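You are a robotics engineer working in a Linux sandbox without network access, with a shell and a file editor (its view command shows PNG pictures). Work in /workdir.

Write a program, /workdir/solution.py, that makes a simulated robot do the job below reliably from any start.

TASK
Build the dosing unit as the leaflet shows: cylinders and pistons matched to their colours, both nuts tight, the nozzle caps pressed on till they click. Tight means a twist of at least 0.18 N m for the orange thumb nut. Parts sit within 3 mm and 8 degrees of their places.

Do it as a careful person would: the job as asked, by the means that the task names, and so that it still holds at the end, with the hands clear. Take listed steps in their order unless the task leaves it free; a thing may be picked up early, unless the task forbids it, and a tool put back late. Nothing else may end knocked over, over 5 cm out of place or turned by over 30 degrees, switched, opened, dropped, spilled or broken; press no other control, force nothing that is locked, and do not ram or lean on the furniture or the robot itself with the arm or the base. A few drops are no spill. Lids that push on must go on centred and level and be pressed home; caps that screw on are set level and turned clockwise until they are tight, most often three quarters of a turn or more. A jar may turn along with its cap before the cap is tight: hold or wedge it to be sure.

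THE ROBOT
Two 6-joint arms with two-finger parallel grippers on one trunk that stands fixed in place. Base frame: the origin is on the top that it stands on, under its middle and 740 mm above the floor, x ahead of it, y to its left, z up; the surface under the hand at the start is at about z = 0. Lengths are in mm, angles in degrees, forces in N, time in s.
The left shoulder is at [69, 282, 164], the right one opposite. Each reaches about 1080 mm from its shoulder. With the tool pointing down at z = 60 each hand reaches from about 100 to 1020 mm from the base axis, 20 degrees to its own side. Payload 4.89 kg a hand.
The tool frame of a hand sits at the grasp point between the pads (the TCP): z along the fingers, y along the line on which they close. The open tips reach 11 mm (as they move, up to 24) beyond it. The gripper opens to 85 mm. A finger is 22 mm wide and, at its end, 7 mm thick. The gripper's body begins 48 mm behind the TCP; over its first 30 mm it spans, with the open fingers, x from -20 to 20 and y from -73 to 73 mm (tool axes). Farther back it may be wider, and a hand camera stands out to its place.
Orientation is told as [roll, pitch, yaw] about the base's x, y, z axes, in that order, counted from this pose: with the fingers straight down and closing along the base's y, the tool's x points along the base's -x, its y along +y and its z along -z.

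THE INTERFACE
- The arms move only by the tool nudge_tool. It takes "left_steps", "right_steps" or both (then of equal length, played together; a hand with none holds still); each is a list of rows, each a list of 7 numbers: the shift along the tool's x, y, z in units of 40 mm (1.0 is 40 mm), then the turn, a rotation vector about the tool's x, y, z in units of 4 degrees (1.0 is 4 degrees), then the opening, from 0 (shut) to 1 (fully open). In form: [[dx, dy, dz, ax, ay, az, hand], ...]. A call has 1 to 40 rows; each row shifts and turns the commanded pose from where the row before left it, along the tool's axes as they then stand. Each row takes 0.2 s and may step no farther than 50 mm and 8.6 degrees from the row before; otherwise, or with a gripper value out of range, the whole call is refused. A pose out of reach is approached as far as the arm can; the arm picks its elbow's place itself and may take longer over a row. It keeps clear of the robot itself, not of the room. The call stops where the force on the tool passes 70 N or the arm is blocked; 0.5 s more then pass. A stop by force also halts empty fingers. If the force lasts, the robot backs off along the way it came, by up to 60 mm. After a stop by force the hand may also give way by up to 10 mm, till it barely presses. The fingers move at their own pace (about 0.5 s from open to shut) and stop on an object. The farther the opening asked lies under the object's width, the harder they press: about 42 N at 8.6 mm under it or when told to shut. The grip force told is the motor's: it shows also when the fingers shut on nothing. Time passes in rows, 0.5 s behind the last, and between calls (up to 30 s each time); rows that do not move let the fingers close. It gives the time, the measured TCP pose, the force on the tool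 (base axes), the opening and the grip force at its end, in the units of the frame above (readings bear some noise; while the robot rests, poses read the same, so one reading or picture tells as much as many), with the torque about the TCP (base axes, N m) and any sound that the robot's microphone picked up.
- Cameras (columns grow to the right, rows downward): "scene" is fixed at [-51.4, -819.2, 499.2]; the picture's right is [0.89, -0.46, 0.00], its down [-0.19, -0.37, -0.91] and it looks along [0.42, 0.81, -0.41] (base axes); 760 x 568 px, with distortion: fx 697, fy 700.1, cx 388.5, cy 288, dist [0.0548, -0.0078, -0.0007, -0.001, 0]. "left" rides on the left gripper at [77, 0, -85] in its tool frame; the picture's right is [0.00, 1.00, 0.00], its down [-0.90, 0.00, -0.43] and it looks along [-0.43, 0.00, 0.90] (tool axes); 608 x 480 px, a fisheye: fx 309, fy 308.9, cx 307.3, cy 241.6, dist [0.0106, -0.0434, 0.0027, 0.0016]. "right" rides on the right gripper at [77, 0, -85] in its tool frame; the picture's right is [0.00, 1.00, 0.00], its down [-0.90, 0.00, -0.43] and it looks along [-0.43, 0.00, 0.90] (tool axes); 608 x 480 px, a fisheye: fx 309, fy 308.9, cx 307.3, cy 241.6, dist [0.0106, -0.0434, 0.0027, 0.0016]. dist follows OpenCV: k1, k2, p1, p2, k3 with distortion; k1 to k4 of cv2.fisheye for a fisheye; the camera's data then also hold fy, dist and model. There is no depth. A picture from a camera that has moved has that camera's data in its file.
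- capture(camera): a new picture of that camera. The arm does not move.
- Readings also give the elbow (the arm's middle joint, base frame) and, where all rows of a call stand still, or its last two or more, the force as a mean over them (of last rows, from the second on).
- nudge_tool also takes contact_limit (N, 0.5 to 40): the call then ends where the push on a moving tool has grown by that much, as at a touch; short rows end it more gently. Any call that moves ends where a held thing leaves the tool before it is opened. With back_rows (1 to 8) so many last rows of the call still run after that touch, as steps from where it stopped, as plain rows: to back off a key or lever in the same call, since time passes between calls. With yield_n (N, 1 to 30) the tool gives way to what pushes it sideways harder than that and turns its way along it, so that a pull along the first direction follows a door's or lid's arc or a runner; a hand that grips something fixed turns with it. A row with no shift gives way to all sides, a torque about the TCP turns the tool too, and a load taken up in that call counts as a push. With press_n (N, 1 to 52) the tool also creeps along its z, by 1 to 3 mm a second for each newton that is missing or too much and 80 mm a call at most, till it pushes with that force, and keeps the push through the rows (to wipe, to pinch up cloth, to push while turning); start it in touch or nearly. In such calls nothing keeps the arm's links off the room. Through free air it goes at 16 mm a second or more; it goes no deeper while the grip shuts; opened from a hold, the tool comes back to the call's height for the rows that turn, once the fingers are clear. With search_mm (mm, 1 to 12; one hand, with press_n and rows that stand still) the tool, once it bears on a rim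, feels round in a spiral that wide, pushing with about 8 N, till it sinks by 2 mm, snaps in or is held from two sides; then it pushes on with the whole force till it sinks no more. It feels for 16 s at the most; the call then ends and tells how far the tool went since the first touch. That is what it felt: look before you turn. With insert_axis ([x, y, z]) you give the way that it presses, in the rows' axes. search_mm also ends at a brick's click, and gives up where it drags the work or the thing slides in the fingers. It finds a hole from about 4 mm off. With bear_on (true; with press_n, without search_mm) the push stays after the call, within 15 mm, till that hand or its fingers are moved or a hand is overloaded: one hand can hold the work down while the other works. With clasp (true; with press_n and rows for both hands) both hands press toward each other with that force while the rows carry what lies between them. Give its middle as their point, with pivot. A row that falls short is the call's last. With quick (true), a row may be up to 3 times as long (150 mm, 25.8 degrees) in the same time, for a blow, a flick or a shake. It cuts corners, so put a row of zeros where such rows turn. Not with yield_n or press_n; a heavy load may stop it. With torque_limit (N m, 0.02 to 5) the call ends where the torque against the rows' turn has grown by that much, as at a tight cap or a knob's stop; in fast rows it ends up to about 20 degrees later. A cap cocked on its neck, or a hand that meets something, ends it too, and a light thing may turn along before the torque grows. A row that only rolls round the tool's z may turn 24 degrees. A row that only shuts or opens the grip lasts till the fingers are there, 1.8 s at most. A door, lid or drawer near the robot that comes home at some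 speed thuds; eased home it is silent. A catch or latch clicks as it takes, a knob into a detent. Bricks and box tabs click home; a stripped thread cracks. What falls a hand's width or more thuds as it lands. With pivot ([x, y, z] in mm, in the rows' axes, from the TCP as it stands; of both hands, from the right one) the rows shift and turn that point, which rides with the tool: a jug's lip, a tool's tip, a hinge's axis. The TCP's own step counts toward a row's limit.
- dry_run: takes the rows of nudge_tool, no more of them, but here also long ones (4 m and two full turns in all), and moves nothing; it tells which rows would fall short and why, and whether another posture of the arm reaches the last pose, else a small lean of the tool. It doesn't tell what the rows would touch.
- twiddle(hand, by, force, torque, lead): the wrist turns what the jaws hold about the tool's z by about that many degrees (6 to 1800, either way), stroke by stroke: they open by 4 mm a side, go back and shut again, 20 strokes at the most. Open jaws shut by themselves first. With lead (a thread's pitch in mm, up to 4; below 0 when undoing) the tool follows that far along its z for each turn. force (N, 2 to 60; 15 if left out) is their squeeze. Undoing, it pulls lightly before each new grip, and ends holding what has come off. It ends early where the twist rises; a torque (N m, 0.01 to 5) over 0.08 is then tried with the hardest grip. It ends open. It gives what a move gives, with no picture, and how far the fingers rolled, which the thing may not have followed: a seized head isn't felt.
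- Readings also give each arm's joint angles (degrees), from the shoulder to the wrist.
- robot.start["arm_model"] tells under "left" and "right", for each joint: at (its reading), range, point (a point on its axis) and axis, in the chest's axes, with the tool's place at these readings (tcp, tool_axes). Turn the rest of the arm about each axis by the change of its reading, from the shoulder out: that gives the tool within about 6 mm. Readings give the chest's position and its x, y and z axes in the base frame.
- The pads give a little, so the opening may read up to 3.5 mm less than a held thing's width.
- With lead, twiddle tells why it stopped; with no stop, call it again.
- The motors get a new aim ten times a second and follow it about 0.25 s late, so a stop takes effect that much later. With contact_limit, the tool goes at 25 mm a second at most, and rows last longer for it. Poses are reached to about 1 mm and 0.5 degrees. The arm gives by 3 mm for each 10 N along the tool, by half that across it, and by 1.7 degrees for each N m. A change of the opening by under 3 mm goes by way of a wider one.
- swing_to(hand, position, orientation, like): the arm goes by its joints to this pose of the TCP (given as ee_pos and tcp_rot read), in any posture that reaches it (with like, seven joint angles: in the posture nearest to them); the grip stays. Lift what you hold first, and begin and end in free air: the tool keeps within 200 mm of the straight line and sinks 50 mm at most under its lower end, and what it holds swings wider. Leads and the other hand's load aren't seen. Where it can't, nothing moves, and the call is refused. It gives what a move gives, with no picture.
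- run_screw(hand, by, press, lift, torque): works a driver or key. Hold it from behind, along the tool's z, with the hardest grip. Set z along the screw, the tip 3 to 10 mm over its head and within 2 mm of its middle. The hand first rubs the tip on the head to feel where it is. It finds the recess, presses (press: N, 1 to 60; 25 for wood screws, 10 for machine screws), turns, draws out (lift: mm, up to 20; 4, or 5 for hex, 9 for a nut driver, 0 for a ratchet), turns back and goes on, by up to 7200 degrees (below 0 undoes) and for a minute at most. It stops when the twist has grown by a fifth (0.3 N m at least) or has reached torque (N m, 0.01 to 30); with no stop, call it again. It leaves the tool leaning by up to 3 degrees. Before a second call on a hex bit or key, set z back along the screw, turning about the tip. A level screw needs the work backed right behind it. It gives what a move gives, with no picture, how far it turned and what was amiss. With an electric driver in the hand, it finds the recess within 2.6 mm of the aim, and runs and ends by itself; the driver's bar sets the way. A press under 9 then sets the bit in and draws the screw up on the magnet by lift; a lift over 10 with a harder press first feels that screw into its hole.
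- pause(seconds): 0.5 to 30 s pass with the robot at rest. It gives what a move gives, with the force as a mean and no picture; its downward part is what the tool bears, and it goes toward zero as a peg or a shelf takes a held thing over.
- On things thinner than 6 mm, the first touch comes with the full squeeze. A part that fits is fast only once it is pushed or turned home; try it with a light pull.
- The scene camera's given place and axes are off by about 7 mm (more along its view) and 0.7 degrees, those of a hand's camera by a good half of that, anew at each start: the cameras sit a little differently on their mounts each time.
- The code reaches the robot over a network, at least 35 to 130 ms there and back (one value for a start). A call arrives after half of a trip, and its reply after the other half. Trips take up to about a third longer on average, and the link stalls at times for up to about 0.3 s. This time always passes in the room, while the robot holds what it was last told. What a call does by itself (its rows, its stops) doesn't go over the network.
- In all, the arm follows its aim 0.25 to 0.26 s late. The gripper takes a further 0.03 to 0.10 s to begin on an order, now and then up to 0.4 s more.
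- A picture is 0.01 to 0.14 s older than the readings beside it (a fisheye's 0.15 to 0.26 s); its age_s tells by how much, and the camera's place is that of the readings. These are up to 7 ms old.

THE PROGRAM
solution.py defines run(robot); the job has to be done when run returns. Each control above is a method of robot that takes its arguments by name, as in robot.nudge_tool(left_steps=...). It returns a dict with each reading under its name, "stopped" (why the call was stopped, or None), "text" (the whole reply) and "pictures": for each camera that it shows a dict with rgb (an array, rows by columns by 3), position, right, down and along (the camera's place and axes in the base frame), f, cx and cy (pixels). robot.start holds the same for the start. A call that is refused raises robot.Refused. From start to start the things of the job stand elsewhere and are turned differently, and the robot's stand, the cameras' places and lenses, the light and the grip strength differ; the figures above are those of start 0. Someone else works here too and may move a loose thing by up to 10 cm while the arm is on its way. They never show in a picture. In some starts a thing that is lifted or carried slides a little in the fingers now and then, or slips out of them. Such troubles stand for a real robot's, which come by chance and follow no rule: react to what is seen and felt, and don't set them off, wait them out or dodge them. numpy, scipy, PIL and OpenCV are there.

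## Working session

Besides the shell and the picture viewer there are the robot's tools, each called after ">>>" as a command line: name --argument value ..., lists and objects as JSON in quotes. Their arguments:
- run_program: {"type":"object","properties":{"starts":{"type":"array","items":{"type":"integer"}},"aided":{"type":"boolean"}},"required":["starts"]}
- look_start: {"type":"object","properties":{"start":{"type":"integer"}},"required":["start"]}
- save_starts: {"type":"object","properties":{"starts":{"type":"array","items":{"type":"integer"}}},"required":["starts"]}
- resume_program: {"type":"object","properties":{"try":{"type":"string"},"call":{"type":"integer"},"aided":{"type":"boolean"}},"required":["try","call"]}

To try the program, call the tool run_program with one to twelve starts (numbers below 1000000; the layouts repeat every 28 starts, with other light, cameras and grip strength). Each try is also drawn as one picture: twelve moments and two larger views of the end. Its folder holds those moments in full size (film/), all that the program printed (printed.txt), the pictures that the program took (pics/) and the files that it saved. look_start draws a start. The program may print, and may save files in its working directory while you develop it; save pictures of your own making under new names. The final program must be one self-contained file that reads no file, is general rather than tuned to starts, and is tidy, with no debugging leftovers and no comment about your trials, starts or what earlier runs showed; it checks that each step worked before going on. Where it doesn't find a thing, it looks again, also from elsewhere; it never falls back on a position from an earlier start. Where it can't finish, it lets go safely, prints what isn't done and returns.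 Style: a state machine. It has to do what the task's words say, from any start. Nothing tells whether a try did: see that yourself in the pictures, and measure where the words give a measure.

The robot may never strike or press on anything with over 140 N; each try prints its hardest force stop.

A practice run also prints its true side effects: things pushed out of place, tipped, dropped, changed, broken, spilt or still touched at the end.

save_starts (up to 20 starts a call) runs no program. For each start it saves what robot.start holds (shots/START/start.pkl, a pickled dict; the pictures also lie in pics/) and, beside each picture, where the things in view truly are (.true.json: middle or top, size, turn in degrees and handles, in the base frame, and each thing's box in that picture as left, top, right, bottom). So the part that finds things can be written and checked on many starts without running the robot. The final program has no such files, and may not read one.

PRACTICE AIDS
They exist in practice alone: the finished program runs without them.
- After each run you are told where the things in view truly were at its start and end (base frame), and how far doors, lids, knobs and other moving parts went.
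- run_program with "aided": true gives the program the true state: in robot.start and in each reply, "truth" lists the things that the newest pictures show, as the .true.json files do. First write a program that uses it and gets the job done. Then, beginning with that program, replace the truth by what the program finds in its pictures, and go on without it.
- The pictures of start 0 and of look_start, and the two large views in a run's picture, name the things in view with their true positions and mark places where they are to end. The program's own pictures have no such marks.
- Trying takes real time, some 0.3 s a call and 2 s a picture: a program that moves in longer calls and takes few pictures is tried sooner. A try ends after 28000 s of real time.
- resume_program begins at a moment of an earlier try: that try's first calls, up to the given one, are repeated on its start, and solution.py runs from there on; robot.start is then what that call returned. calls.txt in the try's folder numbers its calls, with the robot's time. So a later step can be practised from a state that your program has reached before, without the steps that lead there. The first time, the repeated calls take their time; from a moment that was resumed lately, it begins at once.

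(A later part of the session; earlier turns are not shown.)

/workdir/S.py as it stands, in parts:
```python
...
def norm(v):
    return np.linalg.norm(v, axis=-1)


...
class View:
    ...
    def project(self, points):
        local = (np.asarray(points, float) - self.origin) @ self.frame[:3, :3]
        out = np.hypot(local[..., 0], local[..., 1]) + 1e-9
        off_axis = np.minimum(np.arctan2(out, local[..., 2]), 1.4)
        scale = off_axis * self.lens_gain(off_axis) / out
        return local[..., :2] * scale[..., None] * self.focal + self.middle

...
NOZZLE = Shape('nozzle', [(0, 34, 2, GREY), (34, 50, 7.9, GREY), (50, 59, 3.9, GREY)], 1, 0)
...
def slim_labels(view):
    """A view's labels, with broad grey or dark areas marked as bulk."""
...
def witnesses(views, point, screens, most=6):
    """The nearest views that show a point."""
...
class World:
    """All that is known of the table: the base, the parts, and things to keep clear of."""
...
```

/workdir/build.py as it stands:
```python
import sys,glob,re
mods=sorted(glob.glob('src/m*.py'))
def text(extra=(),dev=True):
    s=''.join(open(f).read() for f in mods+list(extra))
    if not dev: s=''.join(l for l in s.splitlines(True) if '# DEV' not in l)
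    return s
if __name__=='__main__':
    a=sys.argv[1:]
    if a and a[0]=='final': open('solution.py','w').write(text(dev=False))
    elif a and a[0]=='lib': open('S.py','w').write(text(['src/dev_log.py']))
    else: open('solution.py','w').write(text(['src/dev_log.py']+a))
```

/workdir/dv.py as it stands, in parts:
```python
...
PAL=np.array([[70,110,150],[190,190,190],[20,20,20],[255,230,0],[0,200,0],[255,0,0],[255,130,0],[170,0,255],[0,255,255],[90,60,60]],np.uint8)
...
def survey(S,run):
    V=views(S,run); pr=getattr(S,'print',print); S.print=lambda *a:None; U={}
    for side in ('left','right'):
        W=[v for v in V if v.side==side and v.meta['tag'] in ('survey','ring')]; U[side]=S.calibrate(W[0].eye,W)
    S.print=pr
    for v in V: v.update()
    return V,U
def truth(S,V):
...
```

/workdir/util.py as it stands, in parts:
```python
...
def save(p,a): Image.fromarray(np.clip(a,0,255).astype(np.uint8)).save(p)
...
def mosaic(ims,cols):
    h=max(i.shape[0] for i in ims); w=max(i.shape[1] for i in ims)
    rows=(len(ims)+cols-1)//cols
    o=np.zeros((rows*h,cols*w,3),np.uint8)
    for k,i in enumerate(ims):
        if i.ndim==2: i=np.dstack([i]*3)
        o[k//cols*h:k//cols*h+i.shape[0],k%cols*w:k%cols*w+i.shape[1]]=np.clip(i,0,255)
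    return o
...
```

```bash
cd /workdir && cat src/m4_finding.py src/m5_world.py
```

```text
# ---------------------------------------------------------------- finding parts in pictures

BULK = OTHER  # grey that belongs to something too broad to be a nozzle
GOOD_MATCH = 0.5


def agreement(colour):
    """How well each label seen (columns) bears out each label expected (rows)."""
    table = np.full((12, 10), -0.8)
    table[PAINT, [GREY, DARK, BULK, MAT]] = -0.3, 0.0, -0.3, -1
    table[GREY, [GREY, DARK, BULK, MAT]] = 1, 0.4, 0, -0.8
    table[DARK, [GREY, DARK, BULK]] = 0.5, 1, 0.5
    table[OUTSIDE] = 0.3
    table[OUTSIDE, MAT] = 1
    if colour == GREY:
        table[OUTSIDE, GREY] = -0.3
    else:
        table[[PAINT, GREY, DARK, OUTSIDE], colour] = 1, 0, 0, -1
    table[:, HIDDEN] = 0
    return table


def slim_labels(view):
    """A view's labels, with broad grey or dark areas marked as bulk."""
    if view.slim is None:
        grey = np.isin(view.labels, (GREY, DARK))
        rows, columns = np.indices(grey.shape)[:, ::8, ::8]
        ranges = norm(view.at_height(np.dstack([columns, rows]), 12) - view.origin)
        pixels_per_mm = cv2.resize(view.focal[0] / ranges, grey.shape[::-1])
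        view.girth = ndimage.distance_transform_edt(grey) / pixels_per_mm
        bulk = ndimage.distance_transform_edt(view.girth < 11) / pixels_per_mm < 12
        view.slim = np.where(grey & bulk, BULK, view.labels)
    return view.slim


def match(shape, colour, view, keys, axes):
    """How well a view shows a shape with its key point and axis at each of some guesses, up to 1."""
    toward = unit(view.origin - keys)
    rise = (toward * axes).sum(1)
    which = np.rint(np.degrees(np.arccos(np.clip(rise, -1, 1))) / 10).astype(int)
    front = unit(toward - rise[:, None] * axes + 1e-6)
    points = keys[:, None] + shape.portraits[0][which] @ np.stack([front, np.cross(axes, front), axes], 1)
    seen = view.labels_at(points, slim_labels(view) if colour == GREY else None)
    expected = shape.portraits[1][which]
    marks, shown = agreement(colour)[expected, seen], seen != HIDDEN

    def mean(chosen):
        return (marks * chosen).sum(1) / np.maximum((shown & chosen).sum(1), 0.6 * chosen.sum(1) + 0.01)

    inside = mean(expected != OUTSIDE)
    painted = np.where((expected == PAINT).sum(1) > 5, mean(expected == PAINT), inside)
    return 0.35 * inside + 0.3 * np.minimum(inside, painted) + 0.35 * mean(expected == OUTSIDE)


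def witnesses(views, point, screens, most=6):
    """The nearest views that show a point."""
    found = []
    for view in sorted(views, key=lambda view: norm(view.origin - point)):
        if (len(found) < most and unit(view.origin - point)[2] > 0.4
                and (view.labels_at(circle(point, Z, 10, 6)[0]) != HIDDEN).all()
                and not screens.hide(point, view.origin)):
            found.append(view)
    return found


def joint_match(shape, colour, views, keys, axes):
    marks = np.sort([match(shape, colour, view, keys, axes) for view in views], axis=0)
    return marks[len(views) // 3:].mean(0)


def seeds(view, colour):
    """Pixels where a part of this colour may be."""
    if colour == GREY:
        slim = slim_labels(view)
        mask = (slim != BULK) & (view.girth > 4) & (view.girth == ndimage.maximum_filter(view.girth, 11))
        least = 1
    else:
        mask, least = view.labels == colour, 15
    _, _, stats, middles = cv2.connectedComponentsWithStats((mask & ~view.fingers).astype(np.uint8))
    return middles[1:][stats[1:, cv2.CC_STAT_AREA] >= least]


def slanted(turn, rise):
    turn, rise = np.radians(np.broadcast_arrays(turn, rise))
    return np.stack([np.cos(turn) * np.cos(rise), np.sin(turn) * np.cos(rise), np.sin(rise)], -1)


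def attitudes(shape):
    """The ways that a shape may rest, as turn and rise of its axis: upright, upside down, lying, leaning."""
    lying = lattice(np.arange(0, 360, 15.0), [shape.lying])
    if shape.length < 30:
        return np.r_[[[0, 90], [0, -90]], lying]
    return np.r_[[[0, 90], [0, -90]], lying, lattice(np.arange(0, 360, 30.0), [-65, -40, -20, 25, 45, 65])]


def is_steady(shape, rise):
    return np.isin(rise, (90, -90, shape.lying))


def guess_at(shape, colour, view, pixel, views, world):
    """The best guess at a part near a pixel: its match, key point, turn and rise."""
    ways = np.repeat(attitudes(shape), 3, axis=0)
    axes = slanted(*ways.T)
    heights = shape.rest_height(axes) + world.floor_at(view.at_height(pixel, PLATE_TOP + shape.radius))
    keys = view.at_height(pixel, heights[:, None])
    keys += unit((keys - view.origin) * [1, 1, 0]) * np.resize([0, 0.35, 0.8], len(keys))[:, None] * shape.radius
    bias = np.where(ways[:, 1] == 90, 0.04, np.where(is_steady(shape, ways[:, 1]), 0, -0.08))
    marks = match(shape, colour, view, keys, axes) + bias
    random, best = np.random.default_rng(0), (-1, None, 0, 0)
    leaders = [max(np.flatnonzero(ways[:, 1] == rise), key=marks.__getitem__) for rise in np.unique(ways[:, 1])]
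    for index in sorted(leaders, key=lambda index: -marks[index])[:4]:
        key, (turn, rise) = keys[index], ways[index]
        if marks[index] < 0.2 or not world.has_room(key):
            continue
        shown = witnesses(views, key + shape.radius * Z, world.screens)
        if not shown or joint_match(shape, colour, shown, key[None], axes[index, None])[0] < 0.05:
            continue
        floor = key[2] - shape.rest_height(axes[index])
        for spread in (3, 2, 1.2, 0.7):
            noise = spread * random.normal(size=(60, 4))
            noise[0] = 0
            turns, rises = turn + 3 * noise[:, 2], rise + 3 * noise[:, 3] * ~is_steady(shape, rise)
            trials = np.c_[key[:2] + noise[:, :2], floor + shape.rest_height(slanted(turns, rises))]
            trial_marks = joint_match(shape, colour, shown, trials, slanted(turns, rises)) + bias[index]
            pick = trial_marks.argmax()
            key, turn, rise = trials[pick], turns[pick], rises[pick]
        if trial_marks[pick] > best[0]:
            best = trial_marks[pick], key, turn, rise
    return best


def resting_frame(shape, key, turn, rise):
    axis = slanted(turn, rise)
    return axial_frame(key - axis * shape.key_height, axis)


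def search(shape, colour, views, world):
    """All places where the views show such a part, best first, as match and frame."""
    found = []
    for view in views:
        for pixel in seeds(view, colour):
            ray = view.rays(pixel)
            if ray[2] > -0.45 or any(norm(np.cross(key - view.origin, ray)) < shape.radius + 2 for _, key, _, _ in found):
                continue
            if world.has_room(view.at_height(pixel, shape.radius)) or shape.length > 30:
                guess = guess_at(shape, colour, view, pixel, views, world)
                if guess[0] > GOOD_MATCH - 0.1:
                    found.append(guess)
    return [(mark, resting_frame(shape, *place)) for mark, *place in sorted(found, key=lambda guess: -guess[0])]


def search_bar(views, world):
    """Where the views show the bar: a dark strip with the mat along both sides."""
    xs, ys = np.arange(-40, 720, 3.0), np.arange(-600, 600, 3.0)
    cells = lattice(xs, ys, [18.0])
    dark, mat, count = np.zeros((3, len(cells)), np.float32)
    for view in views:
        sombre = np.isin(view.labels, (GREY, DARK)) & (view.image.max(2) < 100)
        seen = view.labels_at(cells, np.where(sombre, DARK, np.where(view.labels == DARK, GREY, view.labels)))
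        good = (seen != HIDDEN) & (norm(cells[:, :2] - view.origin[:2]) < 0.9 * view.origin[2])
        dark += good & (seen == DARK)
        mat += good & (seen == MAT)
        count += good
    dark, mat = ((votes / np.maximum(count, 1)).reshape(len(xs), len(ys)) for votes in (dark, mat))
    grid, best = 3.0 * np.mgrid[-43:44, -43:44].transpose(1, 2, 0), (-1, None)
    for yaw in np.arange(-90, 90, 2.5):
        side, along = np.abs(grid @ rotation(Z * yaw)[:2, :2]).transpose(2, 0, 1)
        inside = (side < BAR.radius - 1) & (along < BAR.half_length)
        beside = (side > BAR.radius + 4) & (side < BAR.radius + 10) & (along < BAR.half_length)
        ends = (side < BAR.radius) & (along > BAR.half_length + 3) & (along < BAR.half_length + 12)
        marks = (cv2.filter2D(dark, -1, 0.65 * inside / inside.sum() - 0.1 * ends / ends.sum())
                 + cv2.filter2D(mat, -1, 0.35 * beside / beside.sum() - 0.5 * inside / inside.sum()))
        if marks.max() > best[0]:
            best = marks.max(), level_frame(*cells[marks.argmax(), :2], 12, yaw)
    return [best] if best[0] > GOOD_MATCH else []


def refine(part, views, reaches=(4, 2, 1.5)):
    """Fits a part's frame to the edges in some views; gives the share of its outline that was found."""
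    shape, key = part.shape, part.key
    turn, rise = bearing(part.axis), round(90 - angle_between(part.axis, Z), 1)
    if shape is BAR:
        old, doubt = part.frame, [5, 5, 2, 3, 1, 0.3]

        def locate(numbers):
            return old @ pose(numbers[:3], rotation(numbers[[4, 5, 3]]))
    else:
        floor = key[2] - shape.rest_height(part.axis)
        doubt = [5, 5, 10, 0.001 if is_steady(shape, rise) else 8]

        def locate(numbers):
            way = turn + numbers[2], rise + numbers[3] * ~is_steady(shape, rise)
            return resting_frame(shape, np.r_[key[:2] + numbers[:2], floor + shape.rest_height(slanted(*way))], *way)

    numbers, share = fit_edges(views, shape.outline, locate, np.zeros(len(doubt)), doubt, reaches)
    part.frame = locate(numbers)
    return share


# ---------------------------------------------------------------- what stands on the table

ORIGIN = np.eye(4)
TABLE = box(ORIGIN, (-2000, -2000, -200), (2000, 2000, 0))
TRUNK = [pillar(ORIGIN, 0, 0, 0, 52, 50), box(ORIGIN, (-36, -36, 40), (36, 36, 86)),
         box(ORIGIN, (-125, -28, 76), (71, 28, 102)), pillar(pose((-5, 0, 90), rotation(-Y * 14)), 0, 0, 0, 900, 24),
         *(pillar(ORIGIN, ARM_FOOT[0], y, 0, top, radius) for y in (ARM_FOOT[1], -ARM_FOOT[1])
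           for top, radius in ((25, 77), (235, 63)))]
LEAFLET_WIDTH, LEAFLET_HEIGHT, LEAFLET_LEAN = 420.0, 265.0, 28.0


def base_solids(frame):
    return [box(frame, (-88, -115, 0), (32, 115, PLATE_TOP)), box(frame, (-41, -138, 0), (-15, 138, 7)),
            box(frame, (-78, -96, PLATE_TOP), (-58, 96, RAIL_TOP)),
            *(pillar(frame, 0, y, 0, top, radius) for y in (-POST_Y, POST_Y)
              for top, radius in ((POST_TOP, 7), (STUD_TOP, 3.2)))]


class MatMap:
    """Where the views see the mat past a point: nothing can stand there."""

    STEP = 3.0

    def __init__(self, views):
        self.views = views
        self.xs, self.ys = np.arange(90, 850, self.STEP), np.arange(-760, 620, self.STEP)
        self.cells = lattice(self.xs, self.ys, [0.0]).reshape(len(self.xs), len(self.ys), 3)
        self.free, self.seen = self.look(self.cells)

    def look(self, points):
        free, seen = np.zeros((2, *points.shape[:-1]), int)
        for view in self.views:
            labels = view.labels_at(points)
            good = (labels != HIDDEN) & (unit(view.origin - points)[..., 2] > 0.5)
            free += good & (labels == MAT)
            seen += good
        return free > seen // 5, seen > 0

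    def wall(self):
        """The x at which the table ends."""
        ends = np.where(ndimage.binary_opening(self.free, iterations=2), self.cells[..., 0], 0).max(0)
        return np.percentile(ends[np.abs(self.ys) < 450], 80)

    def leaflet(self, base):
        """The frame at the middle of the leaflet's foot, somewhere behind the base; None if there is none."""
        inside = lattice([5, 15, 40], np.linspace(-205, 205, 22), [0])
        outside = np.r_[lattice([-12, -4], np.linspace(-205, 205, 22), [0]), lattice([5, 20, 40], [-226, -216, 216, 226], [0])]
        best = 0.55, None
        places = carry(base, lattice(np.arange(45, 200, 3.0), np.arange(-150, 151, 6.0), [0]))
        for yaw in np.arange(-15, 15.1, 1.0):
            axes = base[:3, :3] @ rotation(Z * yaw)
            shares = []
            for points in (outside, inside):
                index = (places[:, None] + points @ axes.T - self.cells[0, 0]) / self.STEP + 0.5
                shares.append(self.free[index[..., 0].astype(int).clip(0, len(self.xs) - 1),
                                        index[..., 1].astype(int).clip(0, len(self.ys) - 1)].mean(1))
            marks = shares[0] - shares[1]
            if marks.max() > best[0]:
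                best = marks.max(), pose(places[marks.argmax()], axes)
        return best[1]

    def strangers(self, known):
        """Boxes round whatever else covers the mat, about as high as it is."""
        covered = self.seen & ~self.free
        covered[covered] = known.distances(self.cells[covered] + 4 * Z).min(0) > 9
        patches, count = ndimage.label(ndimage.binary_opening(covered, np.ones((3, 3))))
        solids = []
        for number in range(1, count + 1):
            cells = self.cells[patches == number]
            middle, size, yaw = cv2.minAreaRect(cells[:, :2].astype(np.float32))
            heights = np.arange(20, 290, 5.0)
            sample = cells[::1 + len(cells) // 150]
            filled = 1 - self.look(sample + heights[:, None, None] * Z)[0].mean(1)
            top = heights[np.argmax(np.r_[filled[:-1] < 0.7, True])]
            half = np.array(size) / 2 + self.STEP
            solids.append(box(level_frame(*middle, 0, yaw), (*-half, 0), (*half, top)))
        return solids


class World:
    """All that is known of the table: the base, the parts, and things to keep clear of."""

    def __init__(self, base, views):
        self.base, self.parts, self.strangers = base, [], []
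        self.mat = MatMap(views)
        self.wall = self.mat.wall()
        self.fixtures = TRUNK + base_solids(base) + [box(ORIGIN, (self.wall, -2000, 0), (2000, 2000, 2000))]
        self.leaflet = self.mat.leaflet(base)
        if self.leaflet is not None:
            half, slope = LEAFLET_WIDTH / 2 + 5, LEAFLET_HEIGHT / np.cos(np.radians(LEAFLET_LEAN))
            self.fixtures += [box(self.leaflet @ pose(-X, rotation(Y * LEAFLET_LEAN)), (0, -half, 0), (90, half, slope + 8)),
                              box(self.leaflet, (15, -half, 0), (260, half, 12))]
        self.screens = Solids(self.fixtures)

    def add_strangers(self):
        known = Solids(self.fixtures + [solid for part in self.parts for solid in self.shadow(part)])
        self.strangers = self.mat.strangers(known)

    @staticmethod
    def shadow(part):
        """A part's solids, with the mat that it may hide."""
        if part.frame is None:
            return []
        if part.shape is BAR:
            return [box(part.frame, (-20, -BAR.half_length, -15), (20, BAR.half_length, 8))]
        return [pillar(ORIGIN, x, y, 0, z, radius) for x, y, z, radius in carry_spheres(part.frame, part.shape.spheres)]

    def floor_at(self, point):
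        """The height of what a part at this place would rest on."""
        x, y, _ = carry(inverse(self.base), point)
        return PLATE_TOP if -86 < x < 30 and abs(y) < 113 else 0.0

    def has_room(self, point):
        """Whether a loose part may lie with its key point here."""
        return (point[0] > -90 and abs(point[1]) < 560 and self.screens.distances(point[None]).min() > 3)
```

```bash
cd /workdir && cat dv.py t_f.py src/dev_survey.py src/dev_log.py lay.py
```

```text
from util import *
PAL=np.array([[70,110,150],[190,190,190],[20,20,20],[255,230,0],[0,200,0],[255,0,0],[255,130,0],[170,0,255],[0,255,255],[90,60,60]],np.uint8)
import importlib, sys
def views(S, run, tags=None):
    "rebuilds the views of a run with module S"
    d=glob.glob(f'runs/{run}*')[0]
    fs=sorted((f for f in glob.glob(d+'/pics/*.png') if not os.path.basename(f).startswith('000_')), key=lambda f:int(os.path.basename(f).split('_')[0]))
    M=[json.loads(l) for l in open(d+'/meta.jsonl')]
    eyes={'left':S.Eye(),'right':S.Eye()}; out=[]
    for f,m in zip(fs,M):
        if tags and m['tag'] not in tags: continue
        p=json.load(open(f[:-3]+'json')); p['rgb']=load(f)
        v=S.View(eyes[m['side']],p,np.array(m['tool']),m['gap']); v.meta=m; v.side=m['side']; v.rgb=p['rgb']; out.append(v)
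    for v in out: v.update()
    return out
def oldviews(S):
    "views of the early start-0 runs, calibrated"
    eyes={'left':S.Eye(),'right':S.Eye()}
    def get(n,run='009'):
        D=pickle.load(open(glob.glob(f'runs/{run}*/{n}.pkl')[0],'rb')); s=list(D['pictures'])[0]; d=D['read']
        T=S.pose(d[s+'_ee_pos'],S.Rotation.from_euler('xyz',d[s+'_tcp_rot'],degrees=True).as_matrix()@S.TOOL_DOWN)
        v=S.View(eyes[s],D['pictures'][s],T,d[s+'_finger_gap']); v.side=s; return v
    get('g07','007'); get('g16','007')
    S.calibrate(eyes['right'],[get('g%02d'%i,'007') for i in range(6)]); S.calibrate(eyes['left'],[get('g%02d'%i,'007') for i in (10,11,12,15,13)]+[get('cyly_t'),get('cylg_h')])
    return get
def draw(v,P,k=6,pad=10,box=None,im=None,col=(255,0,255),gain=1.):
    u=v.project(P); lo=np.maximum(u.min(0)-pad,0).astype(int); hi=(u.max(0)+pad).astype(int)
    if box is not None: lo=np.array(box[:2]); hi=np.array(box[2:])
    im=np.clip(up((v.image if im is None else im)[lo[1]:hi[1],lo[0]:hi[0]],k)*gain,0,255).astype(np.uint8).copy()
    for q in (u-lo+.5)*k-.5: cv2.circle(im,(int(q[0]*16),int(q[1]*16)),20,col,-1,cv2.LINE_AA,4)
    return im
KN={'pump cylinder':'CYLINDER','piston':'PISTON','orange thumb nut':'NUT','purple nozzle cap':'CAP','filling nozzle':'NOZZLE'}
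def survey(S,run):
    V=views(S,run); pr=getattr(S,'print',print); S.print=lambda *a:None; U={}
    for side in ('left','right'):
        W=[v for v in V if v.side==side and v.meta['tag'] in ('survey','ring')]; U[side]=S.calibrate(W[0].eye,W)
    S.print=pr
    for v in V: v.update()
    return V,U
def truth(S,V):
    T={(t['name'],tuple(t['centre'])):t for v in V for t in v.meta['truth']}; out=[]
    for t in T.values():
        k=[b for a,b in KN.items() if t['name'].endswith(a)]
        if not k: continue
        sh=getattr(S,k[0]); col=getattr(S,t['name'].split()[0].upper(),S.GREY)
        ax=S.rotation(S.Z*t['yaw'])@S.rotation(S.X*t['tilt'])@S.Z
        out.append((sh,col,np.array(t['centre'])-ax*sh.length/2,ax))
    return out
import S,time,sys
from S import *
from dv import *
KINDS=[(CYLINDER,c,1) for c in COLOUR_NAMES]+[(PISTON,c,1) for c in COLOUR_NAMES]+[(NUT,ORANGE,2),(CAP,PURPLE,3),(NOZZLE,GREY,3)]
for run in sorted(glob.glob('runs/'+sys.argv[1]+'*')):
    V,U=survey(S,run[5:]); T=truth(S,V); t=time.time()
    w=World(U['right'][0],V); print(run,'wall',w.wall,'leaflet',w.leaflet[:2,3],bearing(w.leaflet[:3,0]),'%.1fs'%(time.time()-t))
    for sh,c,n in KINDS:
        t=time.time(); F=search(sh,c,V,w); o=''
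        for k,(m,f) in enumerate(F[:n+2]):
            p=Part(sh,c,f); s=refine(p,witnesses(V,p.key+sh.radius*Z,w.screens)) if k<n else 0
            e=min(((norm(p.key-ft-ax*sh.key_height),angle_between(ax,p.axis)) for s2,c2,ft,ax in T if s2 is sh and c2==c))
            o+=' | %.2f %.2f e%.1f/%.0f'%(m,s,*e)+(' BAD %s'%p.key if (e[0]>2 or e[1]>6) and k<n else ' @%s'%p.key.round() if k>=n else '')
            if k<n: w.parts.append(p)
        print('  ',sh.name,c,'%.1fs'%(time.time()-t),o,'MISSING' if len(F)<n else '')
    t=time.time(); (m,f),=search_bar(V,w); p=Part(BAR,DARK,f); s=refine(p,witnesses(V,p.key+Z*8,w.screens)); w.parts.append(p)
    print('   bar %.2f %.2f'%(m,s),p.key,bearing(p.frame[:3,0]),p.axis,[(x['centre'],x['yaw']) for v in V for x in v.meta['truth'] if 'bar' in x['name']][0],'%.1fs'%(time.time()-t))
    t=time.time(); w.add_strangers(); print('   strangers %.1fs'%(time.time()-t),[(f[:2,3].round().tolist(),(2*h).round().tolist()) for f,h,_ in w.strangers])

import json, time
LOG = None
def log(*a):
    global LOG
    if LOG is None: LOG = open('log.txt', 'w')
    print(*a, file=LOG, flush=True)

def find_rings(view):
    cells = lattice(np.arange(200, 620, 2.0), np.arange(-330, 270, 2.0), [28.0])
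    shape = (210, 300)
    labels = view.labels_at(cells).reshape(shape)
    r = np.hypot(*np.mgrid[-14:15, -14:15]) * 2
    ring = ((r > 17.5) & (r < 23)).astype(np.float32); rest = ((r < 15) | ((r > 25) & (r < 28))).astype(np.float32)
    k = ring / ring.sum() - rest / rest.sum()
    out = {}
    for c in COLOUR_NAMES:
        s = cv2.filter2D((labels == c).astype(np.float32), -1, k); i = s.argmax(); out[c] = (cells[i], s.max())
    return out

class A:
    def __init__(s, robot, side, sh):
        s.r, s.side, s.sh = robot, side, sh; s.eye = Eye(); s.aim = s.tool; s.open = 1.0
    @property
    def tool(s):
        d = s.sh['last']; return pose(d[s.side + '_ee_pos'], Rotation.from_euler('xyz', d[s.side + '_tcp_rot'], degrees=True).as_matrix() @ TOOL_DOWN)
    def go(s, T):
        q0, q1 = solve_joints(s.side, s.aim), solve_joints(s.side, T)
        if q1 is None: log('unreachable', T[:3, 3]); return False
        for n in range(1, 200):
            P = [tool_pose(s.side, q0 + (q1 - q0) * k / n) for k in range(n + 1)]
            D = [inverse(a) @ b for a, b in zip(P, P[1:])]
            if max(norm(d[:3, 3]) for d in D) < 49 and max(norm(rotation_vector(d[:3, :3])) for d in D) < 8.5: break
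        rows = [[*map(float, d[:3, 3] / 40), *map(float, rotation_vector(d[:3, :3]) / 4), s.open] for d in D] + [[0, 0, 0, 0, 0, 0, s.open]] * 2
        for i in range(0, len(rows), 40):
            s.sh['last'] = s.r.nudge_tool(**{s.side + '_steps': rows[i:i + 40]})
        s.aim = T
        if s.sh['last']['stopped'] or norm(s.tool[:3, 3] - T[:3, 3]) > 5: log('STOP', s.sh['last']['text']); s.aim = s.tool
        return True
    def look(s, tag):
        r = s.r.capture(camera=s.side); s.sh['n'] += 1
        v = View(s.eye, r['pictures'][s.side], s.tool, 85)
        print(json.dumps(dict(tag=tag, side=s.side, tool=s.tool.tolist(), gap=s.sh['last'][s.side + '_finger_gap'], t=s.sh['last']['t'], truth=r.get('truth'))), file=s.sh['meta'], flush=True)
        return v

def run(robot):
    t0 = time.time()
    sh = {'last': robot.start, 'n': 0, 'meta': open('meta.jsonl', 'w')}
    arms = {k: A(robot, k, sh) for k in ('left', 'right')}
    def M(a, T): return MIRROR[a.side] @ T @ MIRROR[a.side]
    park = pointing_down((400, -500, 400), -30)
    for a in arms.values(): a.go(shifted(a.aim, Z * (400 - a.aim[2, 3]))); a.go(M(a, park))
    for a in arms.values():
        views = []
        for p, y in [((330, -370, 330), 0), ((470, -340, 330), 0), ((470, -110, 330), 0), ((290, -90, 330), 0), ((210, -150, 330), -120)]:
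            a.go(M(a, pointing_down(p, y))); views.append(a.look('survey'))
        R = [find_rings(v) for v in views]; best = max(R, key=lambda r: min(s for _, s in r.values()))
        log(a.side, best); c = best[GREEN][0] * [1, 1, 0]
        if min(s for _, s in best.values()) < .4: continue
        s = 1 if a.side == 'right' else -1
        for off, z, y in [((0, 0), 240, -90), ((0, 0), 150, -90), ((-10, 0), 140, 0), ((0, 0), 150, 90)]:
            a.go(pointing_down(c + [*off, z], y * s)); a.look('ring')
        T = pose(c + [-80, 0, 190], rotation(-Y * 30) @ TOOL_DOWN); a.go(T); a.look('ring')
        a.go(pointing_down(c + [-80, 0, 330], 0)); a.go(M(a, park))
    log('time', sh['last']['t'], t0, time.time())


import json, time, os
np.set_printoptions(precision=2, suppress=True, linewidth=200)
LOG = {}
def log(*a):
    if os.path.basename(os.getcwd()) == 'workdir': return print(*a)
    if 'f' not in LOG: LOG['f'] = open('log.txt', 'w')
    print(*a, file=LOG['f'], flush=True)
from util import *
import sys
def things(i):
    T={}
    for c in ['scene','left','right']:
        for t in json.load(open(f'shots/{i}/pics/000_{c}.true.json'))['things']:
            T[(t['name'],tuple(t['centre']))]=t
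    return T
if __name__=='__main__':
  for i in sys.argv[1:]:
    T=things(i)
    d=pickle.load(open(f'shots/{i}/start.pkl','rb'))
    print(i,d['left_ee_pos'],d['right_ee_pos'],d['pictures']['right']['f'],d['pictures']['right']['cx'])
    s=''
    for k,t in sorted(T.items()):
        n=''.join(w[0] for w in k[0].split())
        s+=f"{n}({k[1][0]:.0f},{k[1][1]:.0f},{k[1][2]:.0f}"+(f";{t['yaw']:.0f},{t['tilt']}" if n in('fn','bdb','l') or t['tilt'] else '')+') '
    print('   ',s)
```

View /workdir/start0/pics/000_scene.png

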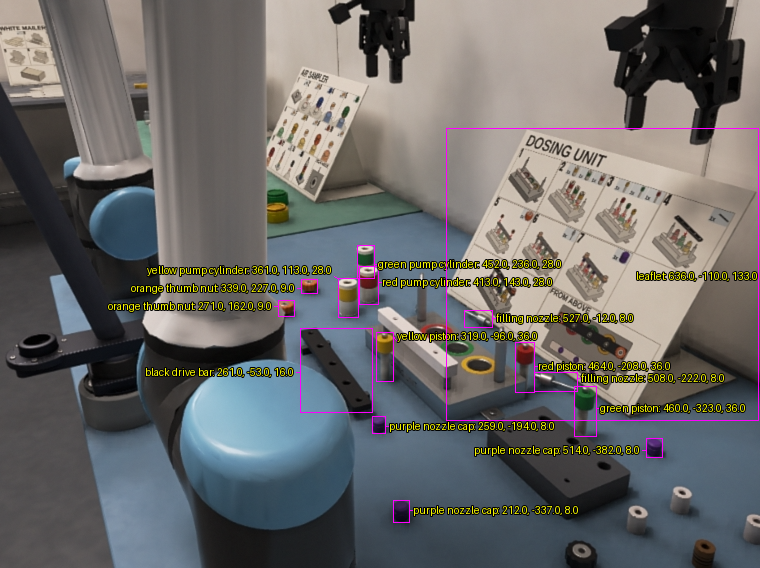

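```bash
cd /workdir && python3 build.py lib && time python3 t_f.py 012 2>&1 | cut -c1-260; ls runs runs/012_start2802 runs/012_start2802/pics; cat util.py
```

```text
runs/012_start2802 wall 645.0 leaflet [417.87   9.75] 3.9736124351664754 0.5s
   cylinder 3 1.6s  | 0.98 0.87 e0.6/0 | 0.53 0.00 e433.1/0 @[333. -50.  67.] | 0.48 0.00 e404.3/180 @[313. -16.  45.] 
   cylinder 4 1.3s  | 0.88 0.72 e0.1/0 | 0.50 0.00 e91.5/156 @[313.  41.  49.] | 0.49 0.00 e88.2/0 @[306.  39.  67.] 
   cylinder 5 1.7s  | 0.92 0.85 e0.6/0 | 0.56 0.00 e276.0/180 @[317. 111.  45.] | 0.52 0.00 e307.1/0 @[303.  79.  67.] 
   piston 3 1.3s  | 0.98 0.85 e1.0/0 | 0.49 0.00 e523.6/0 @[427. 353.  56.] | 0.46 0.00 e381.7/0 @[ 486. -533.   56.] 
   piston 4 1.0s  | 0.94 0.86 e0.9/0 | 0.45 0.00 e192.1/84 @[220.  41.  12.] | 0.42 0.00 e245.3/84 @[313.  30.  40.] 
   piston 5 1.4s  | 0.97 0.86 e1.2/0 | 0.54 0.00 e618.1/165 @[265. 393.  15.] | 0.48 0.00 e304.8/84 @[335.  87.  40.] 
   nut 6 0.3s  | 0.96 0.92 e0.4/0 | 0.94 0.93 e0.6/0 | 0.57 0.00 e612.4/90 @[ 329. -371.   13.] 
   cap 7 0.4s  | 1.04 0.78 e1.4/0 | 1.01 0.76 e0.7/0 | 0.87 0.55 e0.6/180 BAD [207.87  -8.57   8.2 ] 
   nozzle 1 7.2s  | 0.83 0.52 e152.9/90 BAD [ 307.21 -309.36   17.  ] | 0.79 0.49 e109.6/125 BAD [ 398.8  -373.74   14.69] | 0.77 0.75 e0.6/2 | 0.73 0.00 e94.5/44 @[ 368. -313.    8.] | 0.73 0.00 e106.7/126 @[ 395. -368.   14.] 
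   bar 0.92 0.88 [166.98  99.8   15.9 ] 0.03681291485813904 [0.01 0.   1.  ] ([167.0, 100.0, 16.0], -90.0) 1.3s
   strangers 1.4s [([171.0, -624.0], [159.0, 60.0, 30.0]), ([218.0, -464.0], [33.0, 27.0, 25.0]), ([228.0, -397.0], [30.0, 24.0, 20.0]), ([228.0, -325.0], [30.0, 24.0, 20.0]), ([295.0, -671.0], [141.0, 111.0, 40.0]), ([298.0, -216.0], [135.0, 87.0, 45.0]), ([2
runs/012_start2805 wall 744.0 leaflet [527.01 -48.25] -0.07989914361861264 0.5s
   cylinder 3 1.2s  | 0.92 0.79 e0.2/0 | 0.46 0.00 e447.2/180 @[ 414. -106.   45.] | 0.40 0.00 e491.5/0 @[ 189. -135.   39.] 
   cylinder 4 1.5s  | 1.02 0.83 e0.4/0 | 0.50 0.00 e195.8/0 @[407. -60.  67.] | 0.47 0.00 e212.5/0 @[423. -75.  67.] 
   cylinder 5 1.3s  | 0.96 0.82 e0.3/0 | 0.50 0.00 e154.7/0 @[433.  26.  67.] | 0.49 0.00 e693.1/180 @[ 317. -563.   17.] 
   piston 3 1.7s  | 0.96 0.83 e1.1/0 | 0.47 0.00 e488.2/84 @[341. 336.  12.] | 0.46 0.00 e466.2/0 @[334. 318.  56.] 
   piston 4 1.5s  | 0.98 0.83 e1.1/0 | 0.54 0.00 e334.8/84 @[386. 141.  12.] | 0.47 0.00 e182.0/84 @[414. -46.  40.] 
   piston 5 1.4s  | 0.89 0.76 e0.9/0 | 0.51 0.00 e238.6/0 @[325. 111.  56.] | 0.50 0.00 e427.0/180 @[ 316. -553.   15.] 
   nut 6 0.4s  | 0.93 0.93 e0.7/0 | 0.87 0.88 e0.3/0 | 0.61 0.00 e685.2/90 @[ 430. -471.   13.] 
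   cap 7 0.4s  | 1.02 0.82 e1.0/0 | 1.00 0.78 e0.3/0 | 0.96 0.72 e0.4/0 
   nozzle 1 8.8s  | 0.97 0.73 e0.2/1 | 0.84 0.62 e150.4/72 BAD [ 494.   -465.01   15.89] | 0.77 0.50 e91.2/115 BAD [ 465.62 -407.09   20.81] | 0.77 0.00 e163.7/64 @[ 500. -478.   13.] | 0.76 0.00 e116.1/60 @[ 407. -415.   14.] 
   bar 0.91 0.91 [239.84  51.59  15.36] 11.532220954354809 [0. 0. 1.] ([240.0, 51.0, 16.0], -78.0) 1.2s
   strangers 1.0s [([411.0, 594.0], [648.0, 51.0, 285.0]), ([273.0, -703.0], [120.0, 60.0, 55.0]), ([316.0, -566.0], [39.0, 33.0, 20.0]), ([327.0, -496.0], [24.0, 24.0, 20.0]), ([328.0, -426.0], [21.0, 21.0, 20.0]), ([372.0, -736.0], [54.0, 42.0, 90.0]), ([402
runs/012_start2808 wall 645.0 leaflet [438.83  33.76] -0.011993370711320858 0.4s
   cylinder 3 1.1s  | 0.94 0.76 e0.1/0 | 0.55 0.00 e142.6/0 @[335. -45.  67.] | 0.52 0.00 e161.1/0 @[61. 26. 39.] 
   cylinder 4 1.2s  | 0.96 0.81 e0.7/0 | 0.45 0.00 e286.2/0 @[324.  26.  67.] | 0.45 0.00 e294.8/0 @[334.  30.  67.] 
   cylinder 5 1.4s  | 0.92 0.81 e0.4/0 | 0.53 0.00 e81.6/180 @[309. 111.  45.] | 0.51 0.00 e630.8/49 @[ 221. -434.   36.] 
   piston 3 1.1s  | 0.88 0.83 e0.9/0 | 0.48 0.00 e143.0/84 @[220.  35.  12.] | 0.45 0.00 e387.6/0 @[462. 115.  56.] 
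   piston 4 0.8s  | 0.97 0.83 e1.1/0 | 0.53 0.00 e361.7/84 @[ 42. 116.  12.] | 0.40 0.00 e87.5/84 @[314.  36.  40.] 
   piston 5 1.1s  | 0.99 0.84 e1.0/0 | 0.61 0.00 e354.2/84 @[297. 200.  12.] | 0.60 0.00 e353.4/84 @[301. 200.  12.] 
   nut 6 0.3s  | 1.00 0.89 e0.5/0 | 0.95 0.93 e0.6/0 | 0.58 0.00 e412.7/90 @[ 328. -371.   13.] 
   cap 7 0.4s  | 1.04 0.74 e0.5/0 | 1.03 0.81 e1.0/0 | 1.02 0.73 e0.5/0 
   nozzle 1 7.0s  | 0.78 0.45 e114.2/124 BAD [ 398.11 -372.63   14.38] | 0.77 0.75 e0.7/0 | 0.76 0.51 e116.8/39 BAD [ 397.72 -375.31    7.9 ] | 0.75 0.00 e123.1/122 @[ 308. -314.   14.] | 0.75 0.00 e73.2/48 @[ 368. -313.    8.] 
   bar 0.89 0.49 [144.16  86.18  15.55] 2.72324737616615 [0.01 0.   1.  ] ([143.0, 86.0, 16.0], -89.0) 1.3s
   strangers 1.3s [([171.0, -623.0], [60.0, 165.0, 30.0]), ([219.0, -464.0], [33.0, 30.0, 20.0]), ([226.0, -326.0], [27.0, 27.0, 20.0]), ([228.0, -397.0], [30.0, 24.0, 20.0]), ([298.0, -671.0], [148.0, 113.0, 45.0]), ([298.0, -208.0], [150.0, 87.0, 45.0]), ([2
runs/012_start2813 wall 693.0 leaflet [ 491.95 -115.88] 0.029604455194486064 0.5s
   cylinder 3 1.1s  | 0.94 0.84 e0.9/0 | 0.53 0.00 e467.2/170 @[ 380. -208.   47.] | 0.50 0.00 e445.4/0 @[ 363. -185.   67.] 
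   cylinder 4 1.7s  | 0.89 0.79 e0.9/0 | 0.68 0.00 e492.2/136 @[176. 521.  22.] | 0.57 0.00 e325.2/90 @[  73. -289.   15.] 
   cylinder 5 1.0s  | 0.94 0.85 e1.3/0 | 0.53 0.00 e305.9/180 @[359. -40.  45.] | 0.50 0.00 e335.3/0 @[351. -69.  67.] 
   piston 3 0.9s  | 0.93 0.86 e1.0/0 | 0.51 0.00 e91.0/0 @[ 520. -242.   56.] | 0.46 0.00 e523.9/180 @[360. 263.  15.] 
   piston 4 2.3s  | 0.91 0.83 e10.1/27 BAD [  71.87 -295.34   11.77] | 0.49 0.00 e326.7/96 @[112.  30.  15.] | 0.45 0.00 e346.0/41 @[363. -96.  40.] 
   piston 5 1.1s  | 0.95 0.88 e1.4/0 | 0.51 0.00 e590.6/180 @[555. 198.  15.] | 0.48 0.00 e310.1/0 @[ 522. -180.   56.] 
   nut 6 0.3s  | 0.99 0.91 e0.3/0 | 0.91 0.95 e1.0/0 | 0.59 0.00 e422.3/90 @[ 376. -523.   13.] 
   cap 7 0.4s  | 1.04 0.77 e1.0/0 | 1.02 0.85 e0.5/0 | 1.01 0.81 e0.4/0 
   nozzle 1 8.3s  | 0.85 0.72 e0.5/1 | 0.83 0.61 e81.7/90 BAD [ 416.18 -458.33   17.  ] | 0.83 0.59 e133.4/90 BAD [ 445.84 -517.74   17.  ] | 0.77 0.00 e123.1/135 @[ 357. -465.   14.] | 0.73 0.00 e102.4/151 @[  74. -274.   10.] 
   bar 0.91 0.82 [254.01   4.96  16.6 ] -17.85090582030279 [-0.  0.  1.] ([254.0, 5.0, 16.0], -108.0) 1.3s
   strangers 1.2s [([386.0, 570.0], [99.0, 597.0, 285.0]), ([222.0, -727.0], [72.0, 60.0, 90.0]), ([248.0, 606.0], [27.0, 51.0, 55.0]), ([267.0, -618.0], [39.0, 30.0, 20.0]), ([278.0, -546.0], [27.0, 21.0, 20.0]), ([278.0, -475.0], [24.0, 21.0, 20.0]), ([303.0
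runs/012_start2825 wall 744.0 leaflet [523.91   3.83] -0.03767512316320502 0.4s
   cylinder 3 1.4s  | 0.90 0.83 e0.5/0 | 0.54 0.00 e73.7/0 @[408. -34.  67.] | 0.53 0.00 e559.1/90 @[ 283. -554.   15.] 
   cylinder 4 1.0s  | 1.02 0.83 e0.3/0 | 0.49 0.00 e326.7/0 @[ 501. -106.   39.] | 0.49 0.00 e176.9/0 @[407.  40.  67.] 
   cylinder 5 1.2s  | 0.93 0.84 e0.3/0 | 0.55 0.00 e61.2/180 @[419. 110.  45.] | 0.54 0.00 e89.7/0 @[403.  80.  67.] 
   piston 3 1.2s  | 0.93 0.87 e1.0/0 | 0.55 0.00 e268.4/84 @[478. -33.  12.] | 0.48 0.00 e269.0/180 @[482. -38.  15.] 
   piston 4 1.3s  | 0.96 0.82 e0.9/0 | 0.53 0.00 e300.2/0 @[416. 197.  56.] | 0.43 0.00 e318.7/180 @[436. 217.  15.] 
   piston 5 1.5s  | 1.00 0.85 e1.1/0 | 0.53 0.00 e348.6/84 @[484. 120.  12.] | 0.44 0.00 e321.0/84 @[436.  91.  40.] 
   nut 6 0.3s  | 0.93 0.94 e0.4/0 | 0.89 0.92 e0.8/0 | 0.61 0.00 e705.8/90 @[ 429. -372.   13.] 
   cap 7 0.4s  | 1.03 0.78 e0.8/0 | 1.02 0.83 e0.8/0 | 0.73 0.59 e0.6/90 BAD [ 324.41 -232.86    7.8 ] 
   nozzle 1 8.3s  | 0.90 0.70 e0.6/1 | 0.87 0.50 e0.2/1 | 0.79 0.58 e315.2/90 BAD [ 495.86 -369.55   17.  ] | 0.78 0.00 e251.8/101 @[ 468. -313.   14.] | 0.76 0.00 e233.1/98 @[ 408. -314.   15.] 
   bar 0.90 0.90 [235.99  60.54  16.17] -15.06738685520681 [ 0. -0.  1.] ([236.0, 61.0, 16.0], -105.0) 1.2s
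   strangers 1.0s [([273.0, -624.0], [165.0, 60.0, 25.0]), ([318.0, -466.0], [36.0, 30.0, 20.0]), ([327.0, -396.0], [21.0, 24.0, 20.0]), ([328.0, -324.0], [21.0, 21.0, 20.0]), ([356.0, -88.0], [12.0, 21.0, 20.0]), ([406.0, -670.0], [144.0, 111.0, 30.0]), ([402
runs/012_start2827 wall 693.0 leaflet [ 470.88 -140.14] -2.0322405701311816 0.4s
   cylinder 3 1.4s  | 0.92 0.82 e0.6/0 | 0.48 0.00 e301.9/180 @[ 368. -154.   45.] 
   cylinder 4 1.6s  | 0.76 0.69 e0.5/0 | 0.67 0.00 e567.3/137 @[202. 518.  22.] | 0.55 0.00 e156.8/151 @[ 280. -201.   22.] 
   cylinder 5 1.1s  | 0.94 0.86 e0.4/0 | 0.54 0.00 e178.4/180 @[370. -41.  45.] | 0.47 0.00 e199.4/180 @[368. -65.  45.] 
   piston 3 1.3s  | 0.96 0.88 e0.9/0 | 0.50 0.00 e146.1/154 @[ 80. -11.  15.] | 0.49 0.00 e386.6/0 @[ 496. -273.   56.] 
   piston 4 2.0s  | 0.93 0.80 e0.9/0 | 0.49 0.00 e150.7/84 @[269. -44.  12.] | 0.44 0.00 e141.6/84 @[368. -92.  40.] 
   piston 5 1.3s  | 0.97 0.84 e1.2/0 | 0.84 0.00 e0.9/2 @[ 236. -313.   56.] | 0.50 0.00 e446.3/131 @[284. 129.  14.] 
   nut 6 0.3s  | 0.99 0.89 e0.6/0 | 0.91 0.93 e0.7/0 | 0.61 0.00 e562.9/90 @[ 378. -517.   13.] 
   cap 7 0.4s  | 1.03 0.75 e1.1/0 | 1.02 0.79 e0.6/0 | 1.01 0.85 e0.4/0 
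   nozzle 1 8.5s  | 0.82 0.52 e107.1/179 BAD [ 447.71 -524.08    7.9 ] | 0.81 0.56 e54.6/90 BAD [ 415.81 -458.26   17.  ] | 0.75 0.74 e0.9/2 | 0.74 0.00 e7.8/116 @[ 194. -420.   15.] | 0.73 0.00 e145.0/99 @[ 277. -540.   17.] 
   bar 0.92 0.86 [212.01 -49.86  15.81] -0.22306528706370077 [0.01 0.   1.  ] ([212.0, -50.0, 16.0], -90.0) 1.2s
   strangers 1.2s [([386.0, 569.0], [102.0, 597.0, 285.0]), ([222.0, -727.0], [72.0, 60.0, 90.0]), ([250.0, 606.0], [27.0, 51.0, 50.0]), ([267.0, -618.0], [39.0, 30.0, 20.0]), ([276.0, -547.0], [30.0, 24.0, 20.0]), ([276.0, -476.0], [27.0, 24.0, 20.0]), ([350.
runs:
003_start2
004_start0
005_start0
007_start0
008_start0
009_start0
010_start0
011_start0
012_start2802
012_start2805
012_start2808
012_start2813
012_start2825
012_start2827

runs/012_start2802:
calls.txt
film
film.png
log.txt
meta.jsonl
pics
printed.txt
solution.py

runs/012_start2802/pics:
000_left.json
000_left.png
000_right.json
000_right.png
000_scene.json
000_scene.png
007_left.json
007_left.png
009_left.json
009_left.png
012_left.json
012_left.png
014_left.json
014_left.png
017_left.json
017_left.png
019_left.json
019_left.png
021_left.json
021_left.png
024_left.json
024_left.png
026_left.json
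026_left.png
029_left.json
029_left.png
034_right.json
034_right.png
036_right.json
036_right.png
039_right.json
039_right.png
041_right.json
041_right.png
044_right.json
044_right.png
046_right.json
046_right.png
048_right.json
048_right.png
051_right.json
051_right.png
053_right.json
053_right.png
056_right.json
056_right.png
import numpy as np, cv2, json, pickle, glob, os
from PIL import Image
def load(p): return np.array(Image.open(p).convert('RGB'))
def save(p,a): Image.fromarray(np.clip(a,0,255).astype(np.uint8)).save(p)
def up(a,k): return cv2.resize(a,None,fx=k,fy=k,interpolation=cv2.INTER_CUBIC)
def mosaic(ims,cols):
    h=max(i.shape[0] for i in ims); w=max(i.shape[1] for i in ims)
    rows=(len(ims)+cols-1)//cols
    o=np.zeros((rows*h,cols*w,3),np.uint8)
    for k,i in enumerate(ims):
        if i.ndim==2: i=np.dstack([i]*3)
        o[k//cols*h:k//cols*h+i.shape[0],k%cols*w:k%cols*w+i.shape[1]]=np.clip(i,0,255)
    return o
def label(a,t,p=(3,14),c=(255,255,0),s=0.5):
    a=np.ascontiguousarray(a); cv2.putText(a,str(t),p,0,s,(0,0,0),3); cv2.putText(a,str(t),p,0,s,c,1); return a
def fish_proj(pic,P):
    P=np.asarray(P,float); M=np.array([pic['right'],pic['down'],pic['along']],float)
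    q=(P-np.array(pic['position']))@M.T
    r=np.hypot(q[...,0],q[...,1])+1e-12; th=np.arctan2(r,q[...,2]); k=pic['dist']
    td=th*(1+k[0]*th**2+k[1]*th**4+k[2]*th**6+k[3]*th**8)
    return np.stack([pic['f']*td*q[...,0]/r+pic['cx'],pic['fy']*td*q[...,1]/r+pic['cy']],-1)
def plane(pic,o,u,v,w,h,res):
    a,b=np.meshgrid(np.arange(0,w,res),np.arange(0,h,res))
    P=np.array(o,float)+a[...,None]*np.array(u,float)+b[...,None]*np.array(v,float)
    m=fish_proj(pic,P).astype(np.float32)
    return cv2.remap(pic['rgb'],m[...,0],m[...,1],cv2.INTER_CUBIC)
def pk(p):
    d=pickle.load(open(p,'rb')); return list(d['pictures'].values())[0]
def rp(run,n):
    f=glob.glob(f'runs/{run}*/pics/{n:03d}_*.png')[0]; d=json.load(open(f[:-3]+'json')); d['rgb']=load(f); return d
real	2m6.155s
user	2m7.996s
sys	0m3.482s
```

```bash
cd /workdir && cat > t_n.py <<'E'
import S,sys
from S import *
from dv import *
rows=[]
for run in sys.argv[1:]:
    V,U=survey(S,'012_start'+run); T=truth(S,V); w=World(U['right'][0],V)
    for sh,c,ft,ax in T:
        if sh is not NOZZLE: continue
        key=ft+ax*30
        W=witnesses(V,key+8*Z,w.screens,4); ims=[]
        for v in W+[None]*(4-len(W)):
            if v is None: ims+= [np.zeros((150,150,3),np.uint8)]*2; continue
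            u=v.project(key); r=int(v.focal[0]*42/norm(key-v.origin))
            M=np.array([[75/r,0,75-u[0]*75/r],[0,75/r,75-u[1]*75/r]])
            ims.append(cv2.warpAffine(v.image,M,(150,150),flags=cv2.INTER_CUBIC)); ims.append(cv2.warpAffine(PAL[slim_labels(v)],M,(150,150),flags=0))
        rows+=ims
save('v/n.png',mosaic(rows,8))
E
python3 t_n.py 2802 2808 2827
```

```text
(no output)
```

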